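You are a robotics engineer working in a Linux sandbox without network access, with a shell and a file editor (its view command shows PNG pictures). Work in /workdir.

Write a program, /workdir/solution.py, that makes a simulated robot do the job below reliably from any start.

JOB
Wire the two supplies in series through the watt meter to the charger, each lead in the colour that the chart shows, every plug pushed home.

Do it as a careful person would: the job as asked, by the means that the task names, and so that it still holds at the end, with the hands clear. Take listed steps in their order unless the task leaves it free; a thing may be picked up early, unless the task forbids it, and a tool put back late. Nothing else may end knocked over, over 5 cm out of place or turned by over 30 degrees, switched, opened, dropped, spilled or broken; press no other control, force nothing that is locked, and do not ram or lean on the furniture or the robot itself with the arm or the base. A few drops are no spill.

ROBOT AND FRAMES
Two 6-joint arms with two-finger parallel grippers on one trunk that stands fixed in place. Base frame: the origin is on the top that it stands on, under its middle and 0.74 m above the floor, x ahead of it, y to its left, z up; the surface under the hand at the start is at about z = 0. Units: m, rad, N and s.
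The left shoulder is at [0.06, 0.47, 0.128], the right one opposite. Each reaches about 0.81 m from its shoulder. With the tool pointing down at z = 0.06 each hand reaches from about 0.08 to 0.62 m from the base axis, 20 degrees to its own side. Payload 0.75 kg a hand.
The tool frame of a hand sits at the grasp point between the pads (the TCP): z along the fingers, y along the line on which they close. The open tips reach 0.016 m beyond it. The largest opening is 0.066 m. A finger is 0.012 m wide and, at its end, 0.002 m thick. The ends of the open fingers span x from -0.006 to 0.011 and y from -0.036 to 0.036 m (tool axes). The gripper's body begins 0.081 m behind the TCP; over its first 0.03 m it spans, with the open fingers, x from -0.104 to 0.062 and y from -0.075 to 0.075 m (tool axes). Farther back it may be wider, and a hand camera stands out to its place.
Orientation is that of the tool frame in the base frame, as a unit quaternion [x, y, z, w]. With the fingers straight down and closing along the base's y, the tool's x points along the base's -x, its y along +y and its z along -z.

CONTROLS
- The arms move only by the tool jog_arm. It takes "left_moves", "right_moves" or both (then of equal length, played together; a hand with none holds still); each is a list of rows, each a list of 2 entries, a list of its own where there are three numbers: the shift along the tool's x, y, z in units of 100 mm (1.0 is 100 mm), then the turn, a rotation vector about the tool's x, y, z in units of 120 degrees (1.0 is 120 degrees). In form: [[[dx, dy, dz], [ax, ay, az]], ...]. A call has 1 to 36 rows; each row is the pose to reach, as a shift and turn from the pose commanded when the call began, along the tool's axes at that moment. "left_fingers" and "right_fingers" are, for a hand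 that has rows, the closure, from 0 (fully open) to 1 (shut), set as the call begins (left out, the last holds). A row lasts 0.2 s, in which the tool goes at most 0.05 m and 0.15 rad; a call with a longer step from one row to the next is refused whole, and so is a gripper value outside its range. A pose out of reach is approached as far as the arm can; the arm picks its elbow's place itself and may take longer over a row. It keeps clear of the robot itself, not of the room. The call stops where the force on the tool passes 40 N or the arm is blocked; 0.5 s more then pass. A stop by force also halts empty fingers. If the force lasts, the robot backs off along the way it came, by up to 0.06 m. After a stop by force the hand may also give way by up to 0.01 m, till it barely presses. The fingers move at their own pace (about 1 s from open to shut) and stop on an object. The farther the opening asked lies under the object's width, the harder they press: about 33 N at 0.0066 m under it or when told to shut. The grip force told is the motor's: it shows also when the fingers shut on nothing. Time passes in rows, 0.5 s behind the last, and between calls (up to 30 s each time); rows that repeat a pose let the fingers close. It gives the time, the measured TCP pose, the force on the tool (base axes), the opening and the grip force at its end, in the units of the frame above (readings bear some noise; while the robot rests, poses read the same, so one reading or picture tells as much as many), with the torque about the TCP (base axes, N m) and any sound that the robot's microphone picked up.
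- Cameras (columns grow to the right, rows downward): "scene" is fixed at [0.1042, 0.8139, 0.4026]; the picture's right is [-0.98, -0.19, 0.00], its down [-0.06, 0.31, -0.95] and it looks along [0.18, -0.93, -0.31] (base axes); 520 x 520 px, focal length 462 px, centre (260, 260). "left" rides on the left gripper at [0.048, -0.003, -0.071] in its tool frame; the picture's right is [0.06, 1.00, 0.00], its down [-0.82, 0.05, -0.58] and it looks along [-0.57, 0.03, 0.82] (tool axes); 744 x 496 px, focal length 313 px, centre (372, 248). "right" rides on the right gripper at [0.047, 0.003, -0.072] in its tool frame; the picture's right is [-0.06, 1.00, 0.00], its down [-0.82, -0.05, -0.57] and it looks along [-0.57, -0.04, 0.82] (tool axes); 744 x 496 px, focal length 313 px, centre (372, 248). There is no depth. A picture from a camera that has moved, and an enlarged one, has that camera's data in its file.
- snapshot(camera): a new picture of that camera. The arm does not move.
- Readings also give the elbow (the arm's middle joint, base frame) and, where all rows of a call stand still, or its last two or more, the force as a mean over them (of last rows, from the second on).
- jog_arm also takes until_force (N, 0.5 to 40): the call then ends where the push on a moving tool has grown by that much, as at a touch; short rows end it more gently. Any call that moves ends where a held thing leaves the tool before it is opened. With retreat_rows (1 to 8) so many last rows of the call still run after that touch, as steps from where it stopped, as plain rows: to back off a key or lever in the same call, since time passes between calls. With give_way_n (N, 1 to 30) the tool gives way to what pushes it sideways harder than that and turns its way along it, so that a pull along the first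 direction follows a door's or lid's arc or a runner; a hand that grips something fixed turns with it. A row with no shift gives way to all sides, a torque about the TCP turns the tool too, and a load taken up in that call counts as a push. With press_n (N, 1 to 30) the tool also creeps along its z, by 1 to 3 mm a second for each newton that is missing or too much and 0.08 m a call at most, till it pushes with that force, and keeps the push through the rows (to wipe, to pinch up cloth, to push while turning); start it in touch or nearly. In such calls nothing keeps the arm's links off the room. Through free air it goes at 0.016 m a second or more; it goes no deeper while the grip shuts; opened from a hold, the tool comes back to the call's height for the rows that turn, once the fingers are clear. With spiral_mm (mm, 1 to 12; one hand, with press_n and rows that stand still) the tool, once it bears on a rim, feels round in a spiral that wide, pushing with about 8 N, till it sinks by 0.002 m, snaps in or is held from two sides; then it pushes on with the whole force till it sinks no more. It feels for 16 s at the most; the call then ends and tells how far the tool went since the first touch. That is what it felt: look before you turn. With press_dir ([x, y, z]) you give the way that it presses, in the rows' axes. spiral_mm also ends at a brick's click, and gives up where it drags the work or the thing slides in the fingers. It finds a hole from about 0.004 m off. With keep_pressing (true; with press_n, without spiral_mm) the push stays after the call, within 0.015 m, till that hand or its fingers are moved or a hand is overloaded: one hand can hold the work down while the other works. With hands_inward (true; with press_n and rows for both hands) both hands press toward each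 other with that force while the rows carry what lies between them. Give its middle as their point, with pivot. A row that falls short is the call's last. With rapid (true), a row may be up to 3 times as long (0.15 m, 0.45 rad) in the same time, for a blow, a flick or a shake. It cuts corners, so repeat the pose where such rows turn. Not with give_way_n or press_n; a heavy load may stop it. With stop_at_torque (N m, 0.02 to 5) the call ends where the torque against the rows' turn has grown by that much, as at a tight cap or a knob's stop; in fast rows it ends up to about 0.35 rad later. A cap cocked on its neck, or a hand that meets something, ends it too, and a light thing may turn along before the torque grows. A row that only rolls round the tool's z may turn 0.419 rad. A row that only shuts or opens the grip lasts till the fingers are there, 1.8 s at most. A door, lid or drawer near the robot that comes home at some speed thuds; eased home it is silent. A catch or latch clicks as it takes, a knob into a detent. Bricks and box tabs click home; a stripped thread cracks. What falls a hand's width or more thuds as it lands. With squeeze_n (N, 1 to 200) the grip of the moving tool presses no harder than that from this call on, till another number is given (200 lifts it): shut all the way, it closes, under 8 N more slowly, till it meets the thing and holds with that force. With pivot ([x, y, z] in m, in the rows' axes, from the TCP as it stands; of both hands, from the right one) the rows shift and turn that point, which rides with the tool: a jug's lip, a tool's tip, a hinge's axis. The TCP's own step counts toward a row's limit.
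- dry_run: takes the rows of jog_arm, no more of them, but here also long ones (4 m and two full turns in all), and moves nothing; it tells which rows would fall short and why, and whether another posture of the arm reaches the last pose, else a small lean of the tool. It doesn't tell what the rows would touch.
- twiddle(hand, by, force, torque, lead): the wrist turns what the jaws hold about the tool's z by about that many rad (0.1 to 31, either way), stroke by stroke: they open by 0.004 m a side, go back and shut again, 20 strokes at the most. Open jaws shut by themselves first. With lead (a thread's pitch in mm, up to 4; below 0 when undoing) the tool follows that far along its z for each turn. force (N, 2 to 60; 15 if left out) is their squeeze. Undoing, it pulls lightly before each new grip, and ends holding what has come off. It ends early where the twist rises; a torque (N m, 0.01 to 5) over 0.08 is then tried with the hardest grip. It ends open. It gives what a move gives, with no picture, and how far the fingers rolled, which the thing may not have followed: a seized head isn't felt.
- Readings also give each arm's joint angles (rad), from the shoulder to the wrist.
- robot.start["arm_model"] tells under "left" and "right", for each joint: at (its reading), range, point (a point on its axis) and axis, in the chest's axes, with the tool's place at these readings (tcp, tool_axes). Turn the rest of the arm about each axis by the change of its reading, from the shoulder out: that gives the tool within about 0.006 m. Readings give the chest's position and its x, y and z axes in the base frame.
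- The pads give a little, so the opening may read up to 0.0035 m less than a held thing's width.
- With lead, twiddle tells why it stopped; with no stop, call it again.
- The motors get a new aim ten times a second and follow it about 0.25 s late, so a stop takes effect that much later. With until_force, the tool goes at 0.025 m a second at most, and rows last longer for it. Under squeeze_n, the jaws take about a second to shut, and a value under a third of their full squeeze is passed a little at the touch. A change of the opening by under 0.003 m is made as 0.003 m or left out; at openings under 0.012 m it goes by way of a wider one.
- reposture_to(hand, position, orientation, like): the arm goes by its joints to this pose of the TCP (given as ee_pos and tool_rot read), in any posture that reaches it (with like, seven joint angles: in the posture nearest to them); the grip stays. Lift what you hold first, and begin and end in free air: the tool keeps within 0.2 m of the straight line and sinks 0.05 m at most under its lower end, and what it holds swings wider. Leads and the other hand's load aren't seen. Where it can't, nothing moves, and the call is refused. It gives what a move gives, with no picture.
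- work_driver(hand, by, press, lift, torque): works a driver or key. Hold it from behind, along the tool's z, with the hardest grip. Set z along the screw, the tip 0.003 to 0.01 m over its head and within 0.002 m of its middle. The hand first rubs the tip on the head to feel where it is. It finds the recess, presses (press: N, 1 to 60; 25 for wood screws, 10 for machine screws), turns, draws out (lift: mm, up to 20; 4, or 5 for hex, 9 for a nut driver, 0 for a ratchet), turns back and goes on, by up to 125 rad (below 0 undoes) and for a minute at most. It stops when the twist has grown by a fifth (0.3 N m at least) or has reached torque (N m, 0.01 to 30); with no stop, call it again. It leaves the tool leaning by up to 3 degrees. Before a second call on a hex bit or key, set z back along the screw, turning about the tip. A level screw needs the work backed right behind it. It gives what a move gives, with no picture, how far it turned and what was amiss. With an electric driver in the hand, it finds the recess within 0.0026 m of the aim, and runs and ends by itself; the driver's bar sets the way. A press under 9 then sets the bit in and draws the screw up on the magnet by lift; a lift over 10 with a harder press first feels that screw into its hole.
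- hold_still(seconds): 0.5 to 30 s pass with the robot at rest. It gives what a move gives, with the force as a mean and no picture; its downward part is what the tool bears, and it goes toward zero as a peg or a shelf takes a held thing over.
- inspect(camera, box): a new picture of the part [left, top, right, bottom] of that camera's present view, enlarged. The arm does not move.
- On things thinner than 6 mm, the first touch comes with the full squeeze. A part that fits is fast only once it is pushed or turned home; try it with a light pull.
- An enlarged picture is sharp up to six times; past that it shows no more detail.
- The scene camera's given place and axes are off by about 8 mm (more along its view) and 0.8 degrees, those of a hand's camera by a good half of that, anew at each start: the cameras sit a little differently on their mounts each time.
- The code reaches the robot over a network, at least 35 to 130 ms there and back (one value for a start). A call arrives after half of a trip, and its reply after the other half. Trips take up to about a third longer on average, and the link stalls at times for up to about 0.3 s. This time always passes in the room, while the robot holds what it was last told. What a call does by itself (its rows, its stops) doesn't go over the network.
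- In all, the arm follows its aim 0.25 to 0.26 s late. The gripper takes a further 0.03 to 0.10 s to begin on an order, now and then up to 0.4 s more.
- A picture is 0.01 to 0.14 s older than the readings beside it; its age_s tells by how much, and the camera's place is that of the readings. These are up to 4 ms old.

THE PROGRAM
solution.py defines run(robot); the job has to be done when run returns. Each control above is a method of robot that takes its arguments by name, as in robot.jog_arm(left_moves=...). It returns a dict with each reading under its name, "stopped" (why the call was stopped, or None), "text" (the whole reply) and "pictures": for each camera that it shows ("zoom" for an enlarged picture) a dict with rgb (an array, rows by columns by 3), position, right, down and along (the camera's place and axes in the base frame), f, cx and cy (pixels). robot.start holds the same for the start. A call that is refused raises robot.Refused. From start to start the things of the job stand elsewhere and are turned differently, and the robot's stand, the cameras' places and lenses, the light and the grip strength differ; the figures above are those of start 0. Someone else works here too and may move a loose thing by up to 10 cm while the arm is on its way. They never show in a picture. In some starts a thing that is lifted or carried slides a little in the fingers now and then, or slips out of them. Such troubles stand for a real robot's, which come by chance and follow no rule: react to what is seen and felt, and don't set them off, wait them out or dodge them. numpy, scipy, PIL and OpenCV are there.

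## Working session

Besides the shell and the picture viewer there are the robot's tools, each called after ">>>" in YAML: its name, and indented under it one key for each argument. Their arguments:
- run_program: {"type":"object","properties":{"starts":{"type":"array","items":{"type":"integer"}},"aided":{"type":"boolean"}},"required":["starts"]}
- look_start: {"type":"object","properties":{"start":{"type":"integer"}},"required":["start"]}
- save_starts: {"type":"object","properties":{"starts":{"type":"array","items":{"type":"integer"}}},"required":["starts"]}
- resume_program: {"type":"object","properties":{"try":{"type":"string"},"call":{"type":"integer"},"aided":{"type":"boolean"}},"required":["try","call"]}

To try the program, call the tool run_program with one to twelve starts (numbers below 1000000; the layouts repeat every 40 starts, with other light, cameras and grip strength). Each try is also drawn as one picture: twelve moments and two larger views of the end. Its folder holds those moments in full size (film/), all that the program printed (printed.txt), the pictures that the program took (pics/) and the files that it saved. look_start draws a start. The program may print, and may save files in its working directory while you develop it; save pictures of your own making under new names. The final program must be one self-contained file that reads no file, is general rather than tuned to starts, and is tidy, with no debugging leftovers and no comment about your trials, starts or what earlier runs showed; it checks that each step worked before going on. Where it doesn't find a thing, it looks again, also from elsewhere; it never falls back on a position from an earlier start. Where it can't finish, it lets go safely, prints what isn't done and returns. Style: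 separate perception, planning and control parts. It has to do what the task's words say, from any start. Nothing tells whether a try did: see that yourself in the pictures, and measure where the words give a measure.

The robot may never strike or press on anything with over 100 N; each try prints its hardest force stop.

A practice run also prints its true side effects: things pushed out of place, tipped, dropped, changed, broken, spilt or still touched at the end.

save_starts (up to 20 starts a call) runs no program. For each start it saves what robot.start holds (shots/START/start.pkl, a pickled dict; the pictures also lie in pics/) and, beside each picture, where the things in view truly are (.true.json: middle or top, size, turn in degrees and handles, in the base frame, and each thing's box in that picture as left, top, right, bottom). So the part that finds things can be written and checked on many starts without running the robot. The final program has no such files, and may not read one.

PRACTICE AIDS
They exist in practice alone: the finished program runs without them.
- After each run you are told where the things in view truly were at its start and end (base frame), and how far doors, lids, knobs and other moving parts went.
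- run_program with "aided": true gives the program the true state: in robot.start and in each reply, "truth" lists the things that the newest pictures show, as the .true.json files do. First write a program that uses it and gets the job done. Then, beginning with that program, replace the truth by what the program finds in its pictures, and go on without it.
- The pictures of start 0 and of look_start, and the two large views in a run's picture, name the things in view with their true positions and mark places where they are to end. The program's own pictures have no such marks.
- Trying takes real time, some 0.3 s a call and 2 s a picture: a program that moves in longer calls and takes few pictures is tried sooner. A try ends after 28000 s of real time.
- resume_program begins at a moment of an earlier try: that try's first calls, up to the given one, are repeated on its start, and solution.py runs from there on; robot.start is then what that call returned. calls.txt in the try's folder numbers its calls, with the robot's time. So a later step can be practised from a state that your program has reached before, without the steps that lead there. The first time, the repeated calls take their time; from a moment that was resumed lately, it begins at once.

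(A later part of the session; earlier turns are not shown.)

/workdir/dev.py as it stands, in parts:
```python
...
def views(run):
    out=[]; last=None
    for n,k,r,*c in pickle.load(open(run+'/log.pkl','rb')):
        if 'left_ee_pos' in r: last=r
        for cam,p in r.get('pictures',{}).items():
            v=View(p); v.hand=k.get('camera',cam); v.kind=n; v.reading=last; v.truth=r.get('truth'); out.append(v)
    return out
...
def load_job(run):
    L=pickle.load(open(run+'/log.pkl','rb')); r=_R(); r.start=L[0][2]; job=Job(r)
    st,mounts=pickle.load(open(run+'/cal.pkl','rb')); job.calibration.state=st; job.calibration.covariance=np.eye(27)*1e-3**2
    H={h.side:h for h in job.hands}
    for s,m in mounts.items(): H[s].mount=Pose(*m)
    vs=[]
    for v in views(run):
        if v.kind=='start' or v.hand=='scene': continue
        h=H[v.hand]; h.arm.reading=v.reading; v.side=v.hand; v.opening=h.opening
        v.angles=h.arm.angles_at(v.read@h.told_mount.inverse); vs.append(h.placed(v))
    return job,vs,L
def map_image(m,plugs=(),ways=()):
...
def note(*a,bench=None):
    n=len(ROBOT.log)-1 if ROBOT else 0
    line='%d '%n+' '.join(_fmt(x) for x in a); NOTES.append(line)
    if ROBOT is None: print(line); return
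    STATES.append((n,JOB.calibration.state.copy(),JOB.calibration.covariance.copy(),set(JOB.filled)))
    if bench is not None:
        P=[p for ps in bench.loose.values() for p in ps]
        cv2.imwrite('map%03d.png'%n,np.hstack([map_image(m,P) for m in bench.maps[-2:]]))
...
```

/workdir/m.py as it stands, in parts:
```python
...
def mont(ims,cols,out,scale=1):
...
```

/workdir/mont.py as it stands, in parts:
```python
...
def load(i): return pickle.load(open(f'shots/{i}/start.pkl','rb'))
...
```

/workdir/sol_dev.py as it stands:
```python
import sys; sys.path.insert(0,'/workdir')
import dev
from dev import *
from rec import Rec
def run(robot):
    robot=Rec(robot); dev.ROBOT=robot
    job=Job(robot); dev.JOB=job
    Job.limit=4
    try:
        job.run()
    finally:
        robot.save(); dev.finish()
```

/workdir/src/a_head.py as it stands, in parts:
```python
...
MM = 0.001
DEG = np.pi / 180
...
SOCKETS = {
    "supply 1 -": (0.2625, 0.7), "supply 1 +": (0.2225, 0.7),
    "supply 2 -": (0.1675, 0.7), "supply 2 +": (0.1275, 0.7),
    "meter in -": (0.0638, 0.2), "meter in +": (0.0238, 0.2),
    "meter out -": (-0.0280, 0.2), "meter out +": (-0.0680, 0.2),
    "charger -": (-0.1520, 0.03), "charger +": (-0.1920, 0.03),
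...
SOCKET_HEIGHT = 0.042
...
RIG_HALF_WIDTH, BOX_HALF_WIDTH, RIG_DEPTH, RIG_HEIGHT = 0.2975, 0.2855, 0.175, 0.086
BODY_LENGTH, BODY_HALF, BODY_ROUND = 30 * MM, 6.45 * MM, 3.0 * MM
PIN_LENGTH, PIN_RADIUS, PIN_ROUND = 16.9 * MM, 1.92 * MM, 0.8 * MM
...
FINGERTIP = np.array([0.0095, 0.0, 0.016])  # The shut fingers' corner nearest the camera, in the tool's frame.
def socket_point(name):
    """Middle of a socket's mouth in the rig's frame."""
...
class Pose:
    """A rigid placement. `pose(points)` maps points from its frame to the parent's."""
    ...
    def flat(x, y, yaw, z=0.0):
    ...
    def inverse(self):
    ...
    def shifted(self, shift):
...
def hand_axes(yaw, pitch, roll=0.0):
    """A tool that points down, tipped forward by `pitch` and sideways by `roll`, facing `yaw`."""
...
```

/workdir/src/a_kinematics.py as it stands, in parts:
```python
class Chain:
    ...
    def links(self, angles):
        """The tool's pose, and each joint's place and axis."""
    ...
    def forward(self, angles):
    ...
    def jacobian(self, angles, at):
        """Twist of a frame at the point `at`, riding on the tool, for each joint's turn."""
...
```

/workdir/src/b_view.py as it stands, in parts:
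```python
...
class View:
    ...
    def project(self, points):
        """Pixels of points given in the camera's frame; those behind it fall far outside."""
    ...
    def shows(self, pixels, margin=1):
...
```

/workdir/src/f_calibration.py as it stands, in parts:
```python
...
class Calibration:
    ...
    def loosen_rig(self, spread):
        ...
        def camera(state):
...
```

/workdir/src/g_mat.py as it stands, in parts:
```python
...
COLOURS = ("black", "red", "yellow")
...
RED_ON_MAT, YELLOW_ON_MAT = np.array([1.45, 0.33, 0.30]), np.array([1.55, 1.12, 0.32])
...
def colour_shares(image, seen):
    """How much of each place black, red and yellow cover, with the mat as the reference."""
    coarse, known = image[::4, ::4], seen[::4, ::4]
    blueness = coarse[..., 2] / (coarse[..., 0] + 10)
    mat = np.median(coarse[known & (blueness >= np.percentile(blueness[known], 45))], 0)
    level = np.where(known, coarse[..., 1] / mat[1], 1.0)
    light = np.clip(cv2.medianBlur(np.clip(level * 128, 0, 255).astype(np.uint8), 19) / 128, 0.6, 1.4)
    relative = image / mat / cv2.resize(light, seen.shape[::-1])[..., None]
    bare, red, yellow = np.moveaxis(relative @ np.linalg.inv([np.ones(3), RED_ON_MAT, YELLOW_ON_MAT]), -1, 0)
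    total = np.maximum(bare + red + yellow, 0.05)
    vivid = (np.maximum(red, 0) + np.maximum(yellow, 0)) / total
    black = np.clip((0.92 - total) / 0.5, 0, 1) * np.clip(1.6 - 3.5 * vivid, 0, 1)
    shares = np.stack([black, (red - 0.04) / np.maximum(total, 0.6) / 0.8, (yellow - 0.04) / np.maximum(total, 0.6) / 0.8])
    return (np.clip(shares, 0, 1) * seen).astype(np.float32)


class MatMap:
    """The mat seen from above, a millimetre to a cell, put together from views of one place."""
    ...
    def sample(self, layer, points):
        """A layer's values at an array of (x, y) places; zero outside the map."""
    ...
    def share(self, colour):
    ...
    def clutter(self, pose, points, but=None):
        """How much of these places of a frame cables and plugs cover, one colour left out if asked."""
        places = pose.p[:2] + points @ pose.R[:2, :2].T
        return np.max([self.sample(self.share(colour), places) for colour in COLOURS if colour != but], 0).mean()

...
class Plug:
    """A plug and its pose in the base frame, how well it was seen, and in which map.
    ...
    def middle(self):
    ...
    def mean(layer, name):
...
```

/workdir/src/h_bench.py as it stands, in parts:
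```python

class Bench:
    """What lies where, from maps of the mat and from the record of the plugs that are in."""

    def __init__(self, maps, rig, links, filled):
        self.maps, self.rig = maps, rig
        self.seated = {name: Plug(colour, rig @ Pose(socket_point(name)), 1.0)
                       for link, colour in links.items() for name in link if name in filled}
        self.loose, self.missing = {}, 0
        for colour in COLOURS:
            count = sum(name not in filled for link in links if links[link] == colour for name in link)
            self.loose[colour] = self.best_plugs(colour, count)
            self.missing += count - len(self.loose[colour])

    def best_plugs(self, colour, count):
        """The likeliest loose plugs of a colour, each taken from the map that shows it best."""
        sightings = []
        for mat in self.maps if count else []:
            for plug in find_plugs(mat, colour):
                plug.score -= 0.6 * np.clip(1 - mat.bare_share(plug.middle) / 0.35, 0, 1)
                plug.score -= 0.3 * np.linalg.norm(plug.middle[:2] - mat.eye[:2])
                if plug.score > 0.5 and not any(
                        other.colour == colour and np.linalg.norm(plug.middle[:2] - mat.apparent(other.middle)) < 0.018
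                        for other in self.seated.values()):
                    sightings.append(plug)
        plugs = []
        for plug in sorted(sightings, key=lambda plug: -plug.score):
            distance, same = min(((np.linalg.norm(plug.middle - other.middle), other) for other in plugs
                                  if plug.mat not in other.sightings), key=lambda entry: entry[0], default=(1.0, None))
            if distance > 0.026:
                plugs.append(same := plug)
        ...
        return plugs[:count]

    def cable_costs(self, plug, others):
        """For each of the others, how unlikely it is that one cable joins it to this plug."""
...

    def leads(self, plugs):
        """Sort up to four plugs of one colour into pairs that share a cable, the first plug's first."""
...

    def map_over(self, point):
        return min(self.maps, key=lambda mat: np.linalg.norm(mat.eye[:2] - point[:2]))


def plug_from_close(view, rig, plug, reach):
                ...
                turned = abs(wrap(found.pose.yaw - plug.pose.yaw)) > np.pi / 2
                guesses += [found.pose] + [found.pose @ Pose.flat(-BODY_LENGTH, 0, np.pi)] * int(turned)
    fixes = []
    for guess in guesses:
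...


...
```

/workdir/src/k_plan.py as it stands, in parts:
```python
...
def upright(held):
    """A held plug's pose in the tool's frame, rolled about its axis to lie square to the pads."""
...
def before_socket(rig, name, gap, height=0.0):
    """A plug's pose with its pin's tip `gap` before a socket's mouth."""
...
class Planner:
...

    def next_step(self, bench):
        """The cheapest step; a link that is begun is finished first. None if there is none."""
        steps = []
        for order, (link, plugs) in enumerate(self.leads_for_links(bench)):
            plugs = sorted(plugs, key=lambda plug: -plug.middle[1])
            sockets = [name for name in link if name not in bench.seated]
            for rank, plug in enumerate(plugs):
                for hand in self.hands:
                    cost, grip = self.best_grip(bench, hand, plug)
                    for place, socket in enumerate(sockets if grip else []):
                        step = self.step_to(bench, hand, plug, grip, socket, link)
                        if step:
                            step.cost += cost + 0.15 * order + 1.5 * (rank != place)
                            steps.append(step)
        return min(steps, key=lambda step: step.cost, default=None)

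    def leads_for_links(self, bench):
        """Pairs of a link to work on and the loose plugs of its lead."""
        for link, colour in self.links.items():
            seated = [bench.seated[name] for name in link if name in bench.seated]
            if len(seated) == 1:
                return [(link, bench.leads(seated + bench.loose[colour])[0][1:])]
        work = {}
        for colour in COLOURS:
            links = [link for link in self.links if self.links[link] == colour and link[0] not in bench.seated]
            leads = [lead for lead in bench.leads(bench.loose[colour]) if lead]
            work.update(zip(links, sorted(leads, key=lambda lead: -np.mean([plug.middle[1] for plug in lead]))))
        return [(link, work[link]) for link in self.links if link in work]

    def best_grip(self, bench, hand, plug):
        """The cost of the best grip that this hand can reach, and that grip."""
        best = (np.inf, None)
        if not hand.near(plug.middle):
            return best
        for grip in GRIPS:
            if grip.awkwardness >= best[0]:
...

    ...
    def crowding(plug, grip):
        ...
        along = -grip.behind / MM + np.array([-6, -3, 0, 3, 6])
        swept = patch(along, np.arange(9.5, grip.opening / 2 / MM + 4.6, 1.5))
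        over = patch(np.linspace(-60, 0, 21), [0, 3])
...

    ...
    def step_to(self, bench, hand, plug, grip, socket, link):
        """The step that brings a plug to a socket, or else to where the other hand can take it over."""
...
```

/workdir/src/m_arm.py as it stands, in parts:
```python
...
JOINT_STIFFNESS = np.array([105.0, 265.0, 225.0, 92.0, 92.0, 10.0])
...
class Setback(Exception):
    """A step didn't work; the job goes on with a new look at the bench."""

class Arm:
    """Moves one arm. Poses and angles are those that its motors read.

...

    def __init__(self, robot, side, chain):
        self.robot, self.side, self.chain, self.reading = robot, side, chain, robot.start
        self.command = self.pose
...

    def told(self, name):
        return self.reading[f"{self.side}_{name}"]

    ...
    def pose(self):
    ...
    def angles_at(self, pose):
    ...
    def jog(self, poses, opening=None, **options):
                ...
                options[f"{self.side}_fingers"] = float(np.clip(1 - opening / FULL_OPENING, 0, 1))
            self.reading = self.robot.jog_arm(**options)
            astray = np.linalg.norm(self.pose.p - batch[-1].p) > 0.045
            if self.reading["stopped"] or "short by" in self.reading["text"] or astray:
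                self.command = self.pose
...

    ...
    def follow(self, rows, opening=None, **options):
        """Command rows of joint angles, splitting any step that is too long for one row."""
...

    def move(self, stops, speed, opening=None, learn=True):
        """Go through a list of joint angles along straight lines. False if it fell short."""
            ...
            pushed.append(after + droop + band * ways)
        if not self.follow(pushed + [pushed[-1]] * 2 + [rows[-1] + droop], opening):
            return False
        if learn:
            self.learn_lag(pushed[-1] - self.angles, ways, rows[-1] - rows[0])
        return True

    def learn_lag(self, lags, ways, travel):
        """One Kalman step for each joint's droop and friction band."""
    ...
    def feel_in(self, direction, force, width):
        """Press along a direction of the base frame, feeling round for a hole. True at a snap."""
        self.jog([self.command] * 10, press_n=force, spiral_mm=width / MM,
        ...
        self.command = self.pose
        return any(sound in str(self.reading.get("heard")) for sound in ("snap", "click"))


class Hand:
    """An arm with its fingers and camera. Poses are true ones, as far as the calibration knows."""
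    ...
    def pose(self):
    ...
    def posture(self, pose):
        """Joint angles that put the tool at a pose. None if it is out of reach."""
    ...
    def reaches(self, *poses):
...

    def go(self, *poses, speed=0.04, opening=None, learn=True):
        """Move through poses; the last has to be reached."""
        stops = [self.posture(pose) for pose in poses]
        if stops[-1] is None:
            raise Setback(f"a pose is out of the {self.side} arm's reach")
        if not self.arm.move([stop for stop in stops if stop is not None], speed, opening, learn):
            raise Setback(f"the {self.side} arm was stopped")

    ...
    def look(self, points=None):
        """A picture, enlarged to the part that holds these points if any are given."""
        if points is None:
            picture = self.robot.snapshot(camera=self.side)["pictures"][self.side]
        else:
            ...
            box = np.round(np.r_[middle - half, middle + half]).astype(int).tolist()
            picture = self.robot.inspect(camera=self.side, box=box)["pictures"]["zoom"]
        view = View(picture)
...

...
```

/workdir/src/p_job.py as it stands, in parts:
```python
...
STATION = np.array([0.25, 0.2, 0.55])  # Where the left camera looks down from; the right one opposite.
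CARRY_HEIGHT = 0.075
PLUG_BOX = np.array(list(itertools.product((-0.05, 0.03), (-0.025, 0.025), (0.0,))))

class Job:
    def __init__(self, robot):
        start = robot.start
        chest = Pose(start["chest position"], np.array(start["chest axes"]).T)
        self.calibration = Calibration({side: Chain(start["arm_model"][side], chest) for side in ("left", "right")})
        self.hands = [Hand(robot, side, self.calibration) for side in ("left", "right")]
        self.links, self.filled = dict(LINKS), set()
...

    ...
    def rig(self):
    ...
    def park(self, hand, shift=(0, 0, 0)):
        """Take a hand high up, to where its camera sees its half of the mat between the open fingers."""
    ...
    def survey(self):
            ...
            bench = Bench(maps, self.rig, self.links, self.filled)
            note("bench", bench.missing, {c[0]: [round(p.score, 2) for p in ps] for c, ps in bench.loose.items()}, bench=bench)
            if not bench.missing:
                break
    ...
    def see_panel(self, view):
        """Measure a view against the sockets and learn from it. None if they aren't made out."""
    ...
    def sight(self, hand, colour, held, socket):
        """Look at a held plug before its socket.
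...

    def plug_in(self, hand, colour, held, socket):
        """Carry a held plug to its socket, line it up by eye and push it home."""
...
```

View /workdir/tmp/a.png

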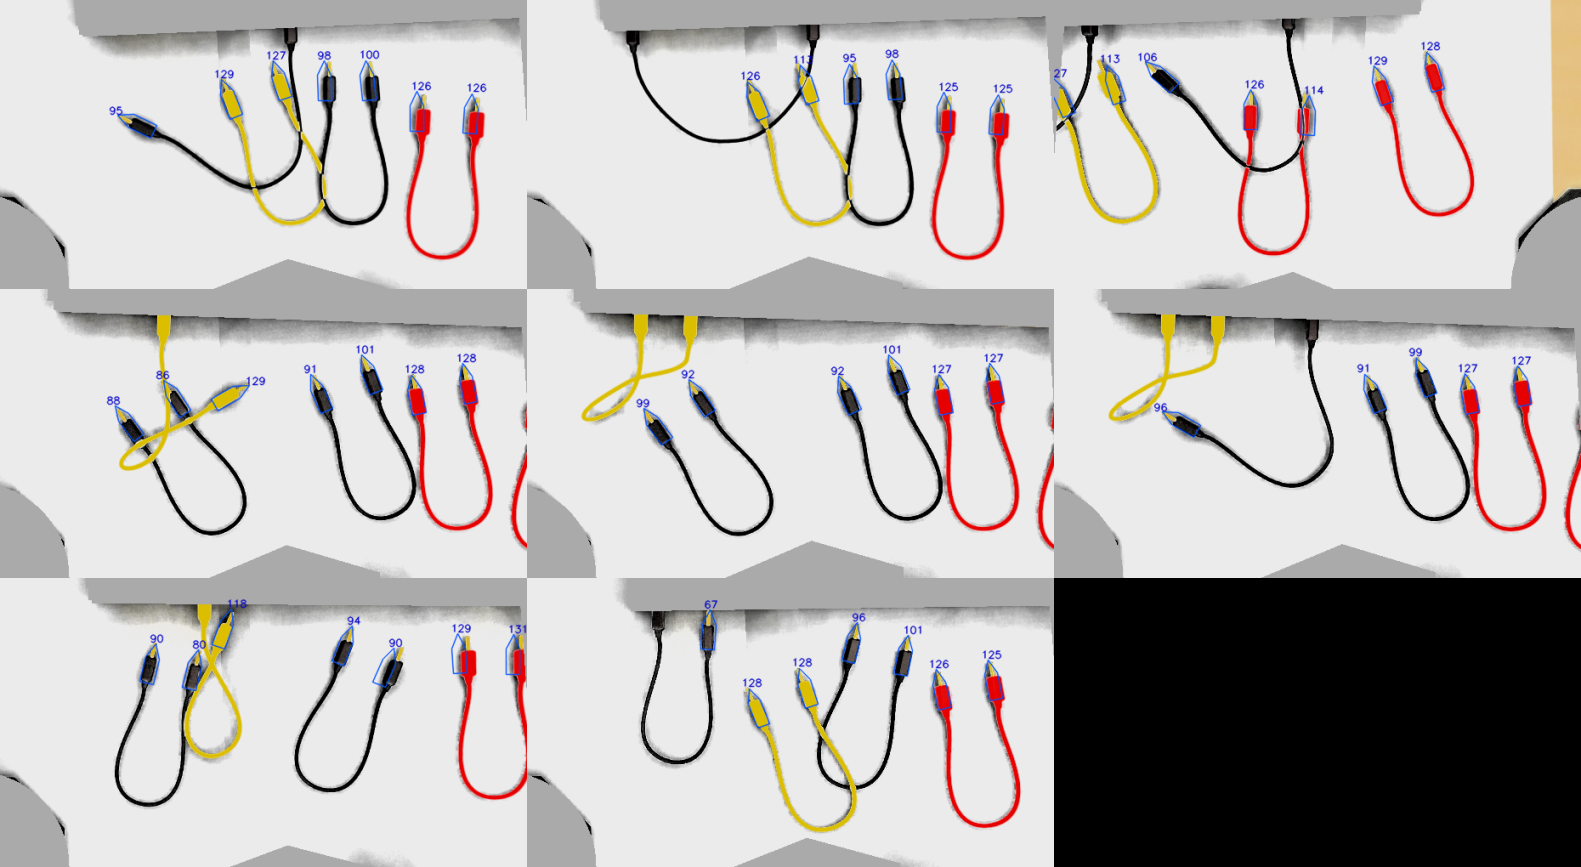

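```bash
cd /workdir; python3 - <<'E'
s=open('src/g_mat.py').read()
a=s.index("    level = np.where(known"); b=s.index("    return (np.clip(shares, 0, 1) * seen)")
s=s[:a]+'''    bare, red, yellow = np.moveaxis(image / mat @ np.linalg.inv([np.ones(3), RED_ON_MAT, YELLOW_ON_MAT]), -1, 0)
    total = np.maximum(bare + red + yellow, 0.05)
    level = np.where(seen, cv2.blur(total, (3, 3)), 0).astype(np.float32)
    light = np.clip(cv2.morphologyEx(level, cv2.MORPH_CLOSE, cv2.getStructuringElement(cv2.MORPH_ELLIPSE, (27, 27))), 0.55, 1.1)
    vivid = (np.maximum(red, 0) + np.maximum(yellow, 0)) / total
    black = np.clip((0.78 - total / light) / 0.3, 0, 1) * np.clip(1.6 - 3.5 * vivid, 0, 1)
    shares = np.stack([black] + [(part - 0.04) / np.maximum(total, 0.6 * light) / 0.8 for part in (red, yellow)])
'''+s[b:]
open('src/g_mat.py','w').write(s)

s=open('src/h_bench.py').read()
a=s.index("class Bench:"); b=s.index("    def best_plugs")
s=s[:a]+'''class Bench:
    """What lies where, from maps of the mat and from the record of the sockets that are filled.

    `leads` gives for each unfinished link the loose plugs of the lead that it is to get.
    """

    def __init__(self, maps, rig, links, filled):
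        self.maps, self.rig = maps, rig
        self.seated = {name: Plug(colour, rig @ Pose(socket_point(name)), 1.0)
                       for link, colour in links.items() for name in link if name in filled}
        self.loose, self.leads, self.sure = [], {}, True
        for colour in COLOURS:
            open_links = [link for link in links if links[link] == colour and not filled.issuperset(link)]
            begun = {self.seated[name]: link for link in open_links for name in link if name in filled}
            plugs = self.best_plugs(colour, 2 * len(open_links) - len(begun))
            self.loose += plugs
            self.sure &= len(plugs) + len(begun) == 2 * len(open_links) and all(plug.score > 0.7 for plug in plugs)
            fresh = [link for link in open_links if filled.isdisjoint(link)]
            leads = self.pair_up(list(begun) + plugs) if len(open_links) > 1 else [list(begun) + plugs]
            for lead in sorted(filter(None, leads), key=lambda lead: -np.mean([plug.middle[1] for plug in lead])):
                if lead[0] in begun:
                    self.leads[begun[lead[0]]] = [plug for plug in lead if plug not in begun]
                elif fresh:
                    self.leads[fresh.pop(0)] = lead

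'''+s[b:]
a=s.index("    def leads(self, plugs)"); b=s.index("    def map_over")
s=s[:a]+'''    def pair_up(self, plugs):
        """Sort the four plugs of one colour, or those of them that were found, into their two leads."""
        costs = {}
        for first, plug in enumerate(plugs[:-1]):
            for second, cost in enumerate(self.cable_costs(plug, plugs[first + 1:]), first + 1):
                costs[first, second] = cost + 100 * (plugs[second] in self.seated.values())
        note("cable costs", plugs[0].colour, {k: round(float(v), 1) for k, v in costs.items()})
        pairings = [((0, 1), (2, 3)), ((0, 2), (1, 3)), ((0, 3), (1, 2))]
        totals = [sum(costs.get(pair, 8.0) for pair in pairs) for pairs in pairings]
        self.sure &= sorted(totals)[1] > min(totals) + 3
        return [[plugs[index] for index in pair if index < len(plugs)] for pair in pairings[np.argmin(totals)]]

'''+s[b:]
open('src/h_bench.py','w').write(s)

s=open('src/k_plan.py').read()
a=s.index("    def next_step"); b=s.index("    def best_grip")
s=s[:a]+'''    def next_step(self, bench):
        """The cheapest step; a link that is begun comes first. None if there is none."""
        steps = []
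        for link, plugs in bench.leads.items():
            sockets = [name for name in link if name not in bench.seated]
            link_cost = self.covering(bench, link) if len(sockets) == 2 else -4.0
            for plug, hand in itertools.product(plugs, self.hands):
                cost, grip = self.best_grip(bench, hand, plug)
                for socket in sockets if grip else []:
                    step = self.step_to(bench, hand, plug, grip, socket, link)
                    if step:
                        step.cost += link_cost + cost + sum(
                            self.tangling(bench, plug, mate, socket, link) for mate in plugs if mate is not plug)
                        steps.append(step)
        return min(steps, key=lambda step: step.cost, default=None)

    @staticmethod
    def covering(bench, link):
        """A cost for the other leads' plugs that this link's cable will hang over."""
        left, right = (socket_point(name)[1] for name in link)
        turn = np.linspace(0, np.pi, 40)
        sweep = 0.15 - 0.32 * (left - right)
        cable = bench.rig(np.column_stack([-BODY_LENGTH - sweep * np.sin(turn),
                                           (left + right + (left - right) * np.cos(turn)) / 2, 0 * turn]))
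        return sum(0.8 * np.exp(-(np.linalg.norm((cable - plug.middle)[:, :2], axis=1).min() / 0.02) ** 2)
                   for plug in bench.loose if plug not in bench.leads[link])

    @staticmethod
    def tangling(bench, plug, mate, socket, link):
        """A cost for taking a lead's first plug towards its mate or across it."""
        side = 1 if plug.middle[1] > mate.middle[1] else -1
        spread = side * (bench.rig(socket_point(socket))[1] - mate.middle[1])
        return 10 * np.clip(0.08 - spread, 0, 0.15) + 1.5 * ((socket == link[0]) != (side > 0))

'''+s[b:]
s=s.replace("np.arange(9.5, grip.opening / 2 / MM + 4.6, 1.5)","np.arange(11, grip.opening / 2 / MM + 4.6, 1.5)")
s+='''
    def brace(self, rig, helper, socket):
        """Where the idle hand can press the rig down, near this socket but clear of the other hand."""
        for y, height in sorted(RIG_TOPS, key=lambda top: helper.sign * top[0]):
            axes = hand_axes(rig.yaw, 8 * DEG)
            tool = Pose(rig([0.016, y, height]) - axes @ [0, 0, FINGERTIP[2]], axes)
            if helper.sign * (y - socket_point(socket)[1]) > 0.175 and helper.reaches(tool, tool.shifted([0, 0, 0.08])):
                return tool
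        return None
'''
open('src/k_plan.py','w').write(s)

s=open('src/a_head.py').read()
s=s.replace('''
BODY_LENGTH,''','''# Bare places on the front edge of the boxes' tops: (place along the panel, height).
RIG_TOPS = [(0.147, 0.072)] + [(y, 0.076) for y in (0.06, 0.03, 0.0, -0.03, -0.06)] + [(-0.16, 0.084), (-0.22, 0.084)]

BODY_LENGTH,''',1)
open('src/a_head.py','w').write(s)

s=open('src/m_arm.py').read()
s=s.replace('''class Arm:
''','''class Link:
    """The robot's controls. Keeps the newest readings and counts the snaps that were heard."""

    def __init__(self, robot):
        self.robot, self.start, self.reading, self.snaps = robot, robot.start, robot.start, 0

    def call(self, control, **arguments):
        try:
            reply = getattr(self.robot, control)(**arguments)
        except self.robot.Refused as refusal:
            raise Setback(f"{control} was refused: {refusal}") from refusal
        self.snaps += any(sound in str(reply.get("heard")) for sound in ("snap", "click"))
        if "left_ee_pos" in reply:
            self.reading = reply
        return reply


class Arm:
''')
s=s.replace("self.robot, self.side, self.chain, self.reading = robot, side, chain, robot.start","self.robot, self.side, self.chain = robot, side, chain\n        self.ways = np.zeros(6)")
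s=s.replace('self.reading[f"{self.side}_{name}"]','self.robot.reading[f"{self.side}_{name}"]')
s=s.replace('''            self.reading = self.robot.jog_arm(**options)
''','''            reply = self.robot.call("jog_arm", **options)
''').replace('''if self.reading["stopped"] or "short by" in self.reading["text"] or astray:''','''if reply["stopped"] or "short by" in reply["text"] or astray:''')
s=s.replace("np.linalg.norm(self.pose.p - batch[-1].p) > 0.045","np.linalg.norm(self.pose.p - batch[-1].p) > 0.07")
s=s.replace('''    def move(self, stops, speed, opening=None, learn=True):''','''    def move(self, stops, speed, opening=None):''')
s=s.replace('''        if not self.follow(pushed + [pushed[-1]] * 2 + [rows[-1] + droop], opening):
            return False
        if learn:
            self.learn_lag(pushed[-1] - self.angles, ways, rows[-1] - rows[0])
        return True
''','''        self.ways = np.zeros(6)
        if not self.follow(pushed + [pushed[-1]] * 2 + [rows[-1] + droop], opening):
            return False
        self.learn_lag(pushed[-1] - self.angles, ways, rows[-1] - rows[0])
        return True

    def creep(self, goal):
        """Close in on joint angles near by. A joint that goes on the same way keeps its present lag."""
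        before = self.angles
        droop, band = self.lag.T
        ways = np.where(np.abs(goal - before) > 3e-4, np.sign(goal - before), self.ways)
        lag = np.where(ways == self.ways, self.angles_at(self.command) - before, droop + band * ways)
        self.ways = ways
        return self.follow([goal + lag] * 2)

    def push(self, goal, lag, point, force):
        """Bear on something at a point of the tool, with a force given in the base frame."""
        torques = self.chain.jacobian(goal, self.chain.forward(goal)(point))[:3].T @ force
        first, last = self.angles_at(self.command), goal + lag + torques / JOINT_STIFFNESS
        count = 2 + int(np.linalg.norm(self.chain.forward(last).p - self.command.p) / 0.006)
        return self.follow([first + (last - first) * share for share in np.arange(1, count + 1) / count] + [last] * 2)

    def relax(self):
        """Stay in place without bearing on anything."""
        self.ways = np.zeros(6)
        self.push(self.angles, self.lag[:, 0], np.zeros(3), np.zeros(3))
''')
s=s.replace(''' feeling round for a hole. True at a snap."""''',''' feeling round for a hole."""''')
s=s.replace('''        return any(sound in str(self.reading.get("heard")) for sound in ("snap", "click"))
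''','')
s=s.replace("speed=0.04, opening=None, learn=True):","speed=0.04, opening=None):").replace("speed, opening, learn):","speed, opening):")
s=s.replace('self.robot.snapshot(camera=self.side)','self.robot.call("snapshot", camera=self.side)').replace('self.robot.inspect(camera=self.side, box=box)','self.robot.call("inspect", camera=self.side, box=box)')
s=s.replace('''    def go(self, *poses''','''    def needed(self, pose):
        angles = self.posture(pose)
        if angles is None:
            raise Setback(f"a pose is out of the {self.side} arm's reach")
        return angles

    def go(self, *poses''')
s=s.replace('''        stops = [self.posture(pose) for pose in poses]
        if stops[-1] is None:
            raise Setback(f"a pose is out of the {self.side} arm's reach")
''','''        stops = [self.posture(pose) for pose in poses[:-1]] + [self.needed(poses[-1])]
''')
open('src/m_arm.py','w').write(s)

s=open('src/p_job.py').read()
s=s.replace('''        start = robot.start
''','''        self.robot, start = Link(robot), robot.start
''').replace("Hand(robot, side,","Hand(self.robot, side,")
s=s.replace('''            note("bench", bench.missing, {c[0]: [round(p.score, 2) for p in ps] for c, ps in bench.loose.items()}, bench=bench)
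            if not bench.missing:''','''            note("bench", bench.sure, " ".join("%s%.2f" % (p.colour[0], p.score) for p in bench.loose), bench=bench)
            if bench.sure:''')
a=s.index("    def plug_in(self")
s=s[:a]+'''    def line_up(self, hand, colour, held, socket):
        """Bring a held plug's pin to just before its socket.

        Returns the plug's pose in the tool's frame, and the tool's pose with the pin's tip in the mouth.
        """
        for _ in range(3):
            hand.go(*(before_socket(self.rig, socket, gap) @ upright(held).inverse for gap in (0.017, 0.009)), speed=0.008)
            held, seen = self.sight(hand, colour, held, socket)
            if np.linalg.norm(seen(PIN_TIP)[1:]) < 3.5 * MM and np.linalg.norm(seen.R[1:, 0]) < 2.5 * DEG:
                break
        mouth = hand.pose.shifted(-self.rig.R @ seen(PIN_TIP))
        tip = held(PIN_TIP)
        for gap in (6.5, 4.5, 3.0, 2.0):
            hand.arm.creep(hand.needed(mouth.shifted(-gap * MM * self.rig.R[:, 0])))
            miss = (hand.pose(tip) - mouth(tip)) @ self.rig.R
            note("creep", gap, miss * 1000)
            if gap < 5 and np.linalg.norm(miss[1:]) < 0.5 * MM:
                break
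        return held, mouth

    def press_home(self, hand, held, mouth, socket):
        """Push a plug along its axis, harder and harder, till it snaps in. False if it doesn't.

        Before the push gets hard enough to turn the rig, the other hand holds that down.
        """
        inward, tip, snaps = self.rig.R[:, 0], held(PIN_TIP), self.robot.snaps
        lag = hand.arm.angles_at(hand.arm.command) - hand.arm.angles
        helper = next(other for other in self.hands if other is not hand)
        turning_force = 10.0 / (abs(socket_point(socket)[1]) + RIG_HALF_WIDTH)
        braced = False

        def depth():
            return (hand.pose(tip) - mouth(tip)) @ inward

        def push(force, lead=1 * MM):
            goal = hand.needed(mouth.shifted(inward * (depth() + lead)))
            went_on = hand.arm.push(goal, lag, tip, force * inward)
            note("push", force, (hand.pose(tip) - mouth(tip)) @ self.rig.R * 1000, np.round(hand.arm.told("wrist_force")), self.robot.snaps - snaps, went_on)
            return went_on

        try:
            if depth() < 0:
                push(0, lead=2 * MM - depth())
                push(4, lead=2 * MM)
                push(8)
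                if depth() < 3.5 * MM:
                    hand.arm.relax()
                    hand.arm.feel_in(inward, 8, 2.5 * MM)
                    note("felt", (hand.pose(tip) - mouth(tip)) @ self.rig.R * 1000)
                    if depth() < 3.5 * MM:
                        return False
                    mouth = hand.pose.shifted(-depth() * inward)
            for force in range(11, 38, 2):
                if self.robot.snaps > snaps or depth() > PIN_LENGTH + 0.014:
                    break
                if not braced and (force > turning_force or depth() > PIN_LENGTH + 2 * MM):
                    braced = True
                    self.hold_rig(helper, socket)
                if not push(force):
                    break
            return self.robot.snaps > snaps
        finally:
            hand.arm.relax()
            self.calibration.loosen_rig(np.array([0.5 * MM, 0.3 * MM, 0.1 * DEG]) * (1 + max(0.0, depth() - PIN_LENGTH) / MM))
            if braced:
                helper.arm.relax()
                self.rise(helper)

    def hold_rig(self, helper, socket):
        """Press the rig onto the mat with the idle hand's fingertips."""
        tool = self.planner.brace(self.rig, helper, socket)
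        if tool:
            helper.go(tool.shifted([0, 0.03 * helper.sign, 0.2]), tool.shifted([0, 0, 0.04]), opening=0.0)
            helper.go(tool.shifted([0, 0, 2 * MM]), speed=0.01)
            lag = helper.arm.lag @ [1, 0]
            helper.arm.push(helper.needed(tool), lag, FINGERTIP * [0, 0, 1], np.array([0, 0, -HOLD_FORCE]))
            note("hold", self.rig.inverse(helper.pose(FINGERTIP * [0, 0, 1])) * 1000, np.round(helper.arm.told("wrist_force")))

    def plug_in(self, hand, colour, held, socket):
        """Carry a held plug to its socket, line it up by eye and push it home."""
        hand.go(before_socket(self.rig, socket, 0.03, CARRY_HEIGHT - SOCKET_HEIGHT) @ upright(held).inverse, speed=0.02)
        held, _ = self.sight(hand, colour, held, socket)
        for _ in range(3):
            held, mouth = self.line_up(hand, colour, held, socket)
            if self.press_home(hand, held, mouth, socket):
                self.filled.add(socket)
                hand.arm.grip(0.028)
                hand.look(self.rig(socket_point(socket) + [[x, y, z] for x in (0, -0.045) for y in (-0.03, 0.03) for z in (-0.014, 0.014)]))
                hand.go(hand.pose.shifted([0, 0, 0.025]), Pose(self.rig([-0.05, socket_point(socket)[1], 0.1]), hand_axes(self.rig.yaw, 22 * DEG)), speed=0.015)
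                note("CHECK", socket)
                self.see_panel(hand.look(self.rig(socket_point(socket) + [[x, y, z] for x in (0, -0.045) for y in (-0.11, 0.11) for z in (-0.014, 0.014)])))
                return
            if (hand.pose.p - mouth.p) @ self.rig.R[:, 0] > 3.5 * MM:
                break
        raise Setback("the plug didn't go home")

    def rise(self, hand):
        hand.go(hand.pose.shifted([0, 0, max(0.14 - hand.pose.p[2], 0.02)]), speed=0.02)
        self.park(hand)

    def withdraw(self, hand):
        """Let go and take the hand straight up and away."""
        if hand.opening < 0.02:
            hand.arm.grip(0.026)
        self.rise(hand)
'''
s=s.replace("CARRY_HEIGHT = 0.075","CARRY_HEIGHT = 0.075\nHOLD_FORCE = 26.0")
open('src/p_job.py','w').write(s)

s=open('dev.py').read()
s=s.replace("P=[p for ps in bench.loose.values() for p in ps]","P=bench.loose")
s=s.replace("h.arm.reading=v.reading;","job.robot.reading=v.reading; v.n=v.index;")
s=s.replace("for n,k,r,*c in pickle.load(open(run+'/log.pkl','rb')):","for i,(n,k,r,*c) in enumerate(pickle.load(open(run+'/log.pkl','rb'))):").replace("v.kind=n;","v.kind=n; v.index=i;")
open('dev.py','w').write(s)
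E
sed 's/Job.limit=4/Job.limit=15/' sol_dev.py > solution.py; python3 - <<'E'
import sys; sys.path.insert(0,'/workdir')
from dev import *
ims=[]
for run,ns,filled in (('runs/015_start53',(68,69,70,71),{'supply 1 -'}),('runs/015_start49',(69,70,71,72),{'supply 2 -'})):
    job,vs,L=load_job(run); V={v.n:v for v in vs}
    maps=[MatMap([V[n] for n in ns[i:i+2]],job.rig,[0.26,s*0.16],[0.25,0.34]) for i,s in ((0,1),(2,-1))]
    t=time.time(); b=Bench(maps,job.rig,job.links,filled)
    st=job.planner.next_step(b); print(time.time()-t,b.sure,st.cost,st.hand.side,st.plug.middle,st.grip,st.socket)
    ims.append(np.hstack([map_image(m,b.loose) for m in maps])[100:450])
print([(n,[ (lambda t: t and round(job.rig.inverse(t.p)[1],2))(job.planner.brace(job.rig,h,n)) for h in job.hands]) for n in SOCKETS])
cv2.imwrite('tmp/a.png',np.vstack(ims))
E
```

```text
0 cable costs black {(0, 1): 14.9, (0, 2): 14.2, (0, 3): 2.5, (1, 2): 3.2, (1, 3): 14.3, (2, 3): 13.6}
0 cable costs red {(0, 1): 2.3, (0, 2): 13.7, (0, 3): 13.1, (1, 2): 14.3, (1, 3): 13.7, (2, 3): 2.2}
2.8010990619659424 False -3.6928009373008788 left [0.34 0.23 0.01] Grip(behind=0.018000000000000002, pitch=0.2617993877991494, roll=0.0, yaw=0.0, opening=0.028) meter in -
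0 cable costs black {(0, 1): 14.7, (0, 2): 14.1, (0, 3): 2.4, (1, 2): 2.3, (1, 3): 14.2, (2, 3): 13.6}
0 cable costs red {(0, 1): 2.2, (0, 2): 12.7, (0, 3): 13.3, (1, 2): 13.3, (1, 3): 13.9, (2, 3): 2.3}
3.3543219566345215 True -1.0272699688236933 left [0.33 0.18 0.01] Grip(behind=0.024, pitch=0.47123889803846897, roll=0.0, yaw=0.0, opening=0.021) supply 1 +
[('supply 1 -', [None, np.float64(-0.06)]), ('supply 1 +', [None, np.float64(-0.06)]), ('supply 2 -', [None, np.float64(-0.06)]), ('supply 2 +', [None, np.float64(-0.06)]), ('meter in -', [None, np.float64(-0.16)]), ('meter in +', [None, np.float64(-0.16)]), ('meter out -', [None, np.float64(-0.22)]), ('meter out +', [np.float64(0.15), None]), ('charger -', [np.float64(0.03), None]), ('charger +', [np.float64(-0.0), None])]
```

View /workdir/tmp/a.png

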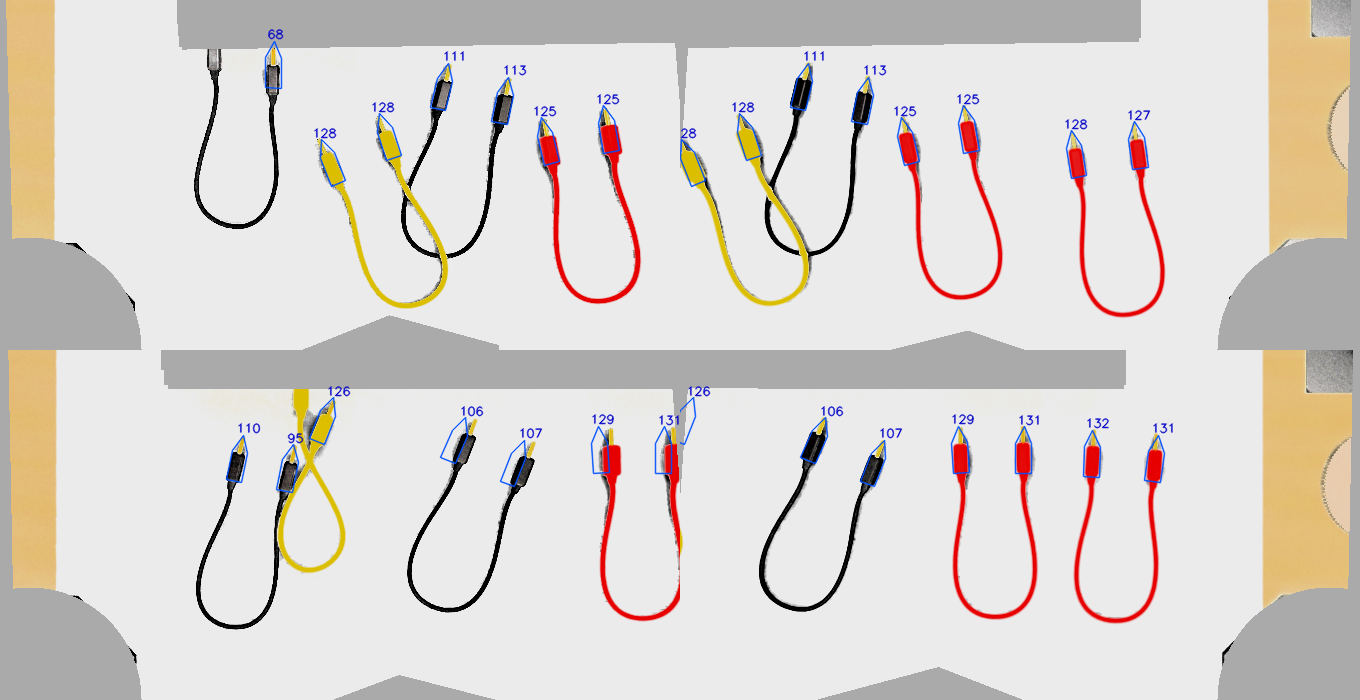

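```bash
cd /workdir; python3 - <<'E'
import sys; sys.path.insert(0,'/workdir')
from dev import *
ims=[]
for run,n in (('runs/015_start53',69),('runs/014_start42',57),('runs/014_start43',111),('runs/015_start49',70)):
    job,vs,L=load_job(run); V={v.n:v for v in vs}
    v=V[n]; im=v.rgb[::-1,::-1,::-1].astype('u1').copy(); ims.append(im)
    mat=np.median(v.rgb[200:300,330:420].reshape(-1,3),0); print(run,'mat',mat)
    for t in v.truth:
        if t['name']=='black banana plug':
            p=np.array(t['centre']); u=v.project(v.camera.inverse(p))
            if v.shows(u,25):
                w=v.rgb[int(u[1])-22:int(u[1])+22,int(u[0])-22:int(u[0])+22]/mat; d=w[...,2]; 
                lab=ndimage.binary_erosion(ndimage.binary_closing(d<0.5*np.percentile(d,80)+0.05,iterations=5),iterations=3)
                print('  ',p,'plug',np.median(w[lab],0),'p80',np.percentile(w[lab],80,axis=0),'around',np.median(w[~lab],0))
mont(ims,2,'tmp/a.png',0.9)
E
```

```text
runs/015_start53 mat [122. 137. 143.]
   [0.35 0.28 0.04] plug [0.42 0.35 0.33] p80 [0.45 0.38 0.36] around [0.58 0.53 0.5 ]
   [0.33 0.23 0.01] plug [0.5  0.42 0.39] p80 [0.52 0.45 0.41] around [0.66 0.64 0.61]
runs/014_start42 mat [137. 156. 166.]
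   [0.25 0.28 0.01] plug [0.46 0.39 0.36] p80 [0.47 0.4  0.37] around [0.77 0.78 0.78]
runs/014_start43 mat [115. 134. 138.]
   [0.24 0.29 0.01] plug [0.48 0.41 0.39] p80 [0.49 0.43 0.41] around [0.82 0.83 0.86]
runs/015_start49 mat [120. 138. 140.]
   [0.29 0.27 0.01] plug [0.44 0.38 0.35] p80 [0.46 0.39 0.36] around [0.77 0.76 0.75]
   [0.29 0.21 0.01] plug [0.51 0.43 0.4 ] p80 [0.53 0.46 0.41] around [0.74 0.73 0.69]
```

View /workdir/tmp/a.png

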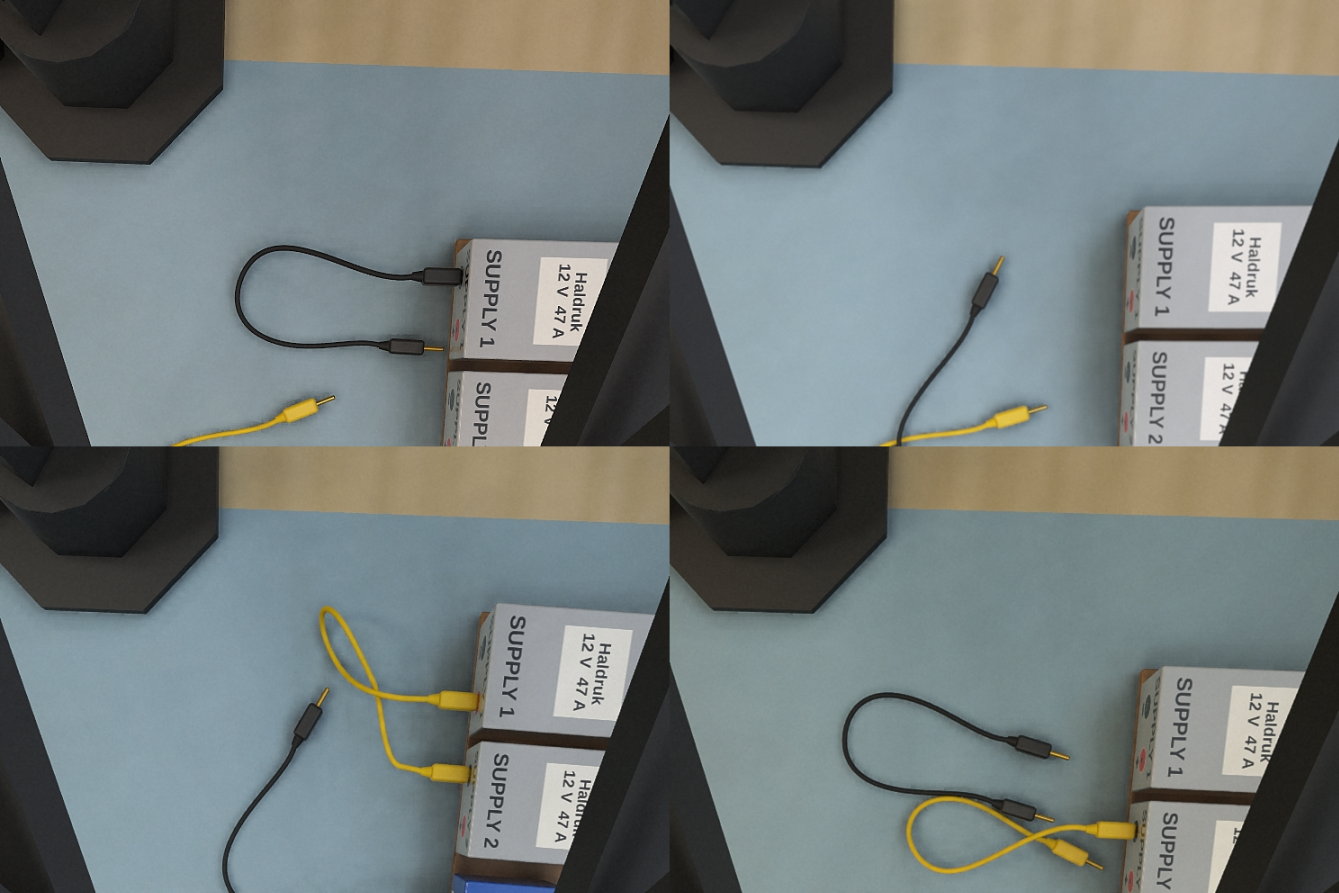

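```bash
cd /workdir; python3 - <<'E'
s=open('src/g_mat.py').read()
s=s.replace("(27, 27))), 0.55, 1.1)","(27, 27))), 0.62, 1.1)")
s=s.replace("np.clip((0.78 - total / light) / 0.3, 0, 1) * np.clip(1.6 - 3.5 * vivid, 0, 1)","np.clip((0.8 - total / light) / 0.22, 0, 1) * np.clip(2.6 - 4 * vivid, 0, 1)")
s=s.replace('''        return np.max([self.sample(self.share(colour), places) for colour in COLOURS if colour != but], 0).mean()''','''        shares = np.max([self.sample(self.share(colour), places) for colour in COLOURS if colour != but], 0)
        return np.clip(2 * shares - 0.8, 0, 1).mean()''')
open('src/g_mat.py','w').write(s)
s=open('src/k_plan.py').read()
s=s.replace("axes = hand_axes(rig.yaw, 8 * DEG)","axes = hand_axes(rig.yaw, 20 * DEG, -helper.sign * 25 * DEG)").replace("> 0.175 and helper","> 0.155 and helper")
open('src/k_plan.py','w').write(s)
E
python3 - <<'E'
import sys; sys.path.insert(0,'/workdir')
from dev import *
for run,ns,filled in (('runs/015_start53',(68,69,70,71),{'supply 1 -'}),):
    job,vs,L=load_job(run); V={v.n:v for v in vs}
    maps=[MatMap([V[n] for n in ns[i:i+2]],job.rig,[0.26,s*0.16],[0.25,0.34]) for i,s in ((0,1),(2,-1))]
    t=time.time(); b=Bench(maps,job.rig,job.links,filled); print([round(p.score,2) for p in b.loose])
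for rig in (Pose.flat(.38,.11,0),Pose.flat(.31,-.035,0)):
    print([[ (lambda t: t and float(round(rig.inverse(t([0,0,.016]))[1],2)))(job.planner.brace(rig,h,n)) for h in job.hands] for n in SOCKETS])
E
```

```text
0 cable costs black {(0, 1): 14.9, (0, 2): 14.2, (0, 3): 2.3, (1, 2): 3.0, (1, 3): 14.3, (2, 3): 13.7}
0 cable costs red {(0, 1): 2.3, (0, 2): 13.7, (0, 3): 13.1, (1, 2): 14.3, (1, 3): 13.7, (2, 3): 2.2}
[np.float64(1.2), np.float64(1.09), np.float64(1.08), np.float64(1.28), np.float64(1.27), np.float64(1.26), np.float64(1.25), np.float64(1.28), np.float64(1.28)]
[[None, 0.0], [None, 0.0], [None, 0.0], [None, -0.03], [None, -0.16], [None, -0.16], [0.15, -0.22], [0.15, None], [0.03, None], [-0.03, None]]
[[None, 0.06], [None, 0.06], [None, 0.0], [None, -0.03], [None, -0.16], [None, -0.16], [0.15, -0.22], [0.15, None], [0.03, None], [-0.03, None]]
```

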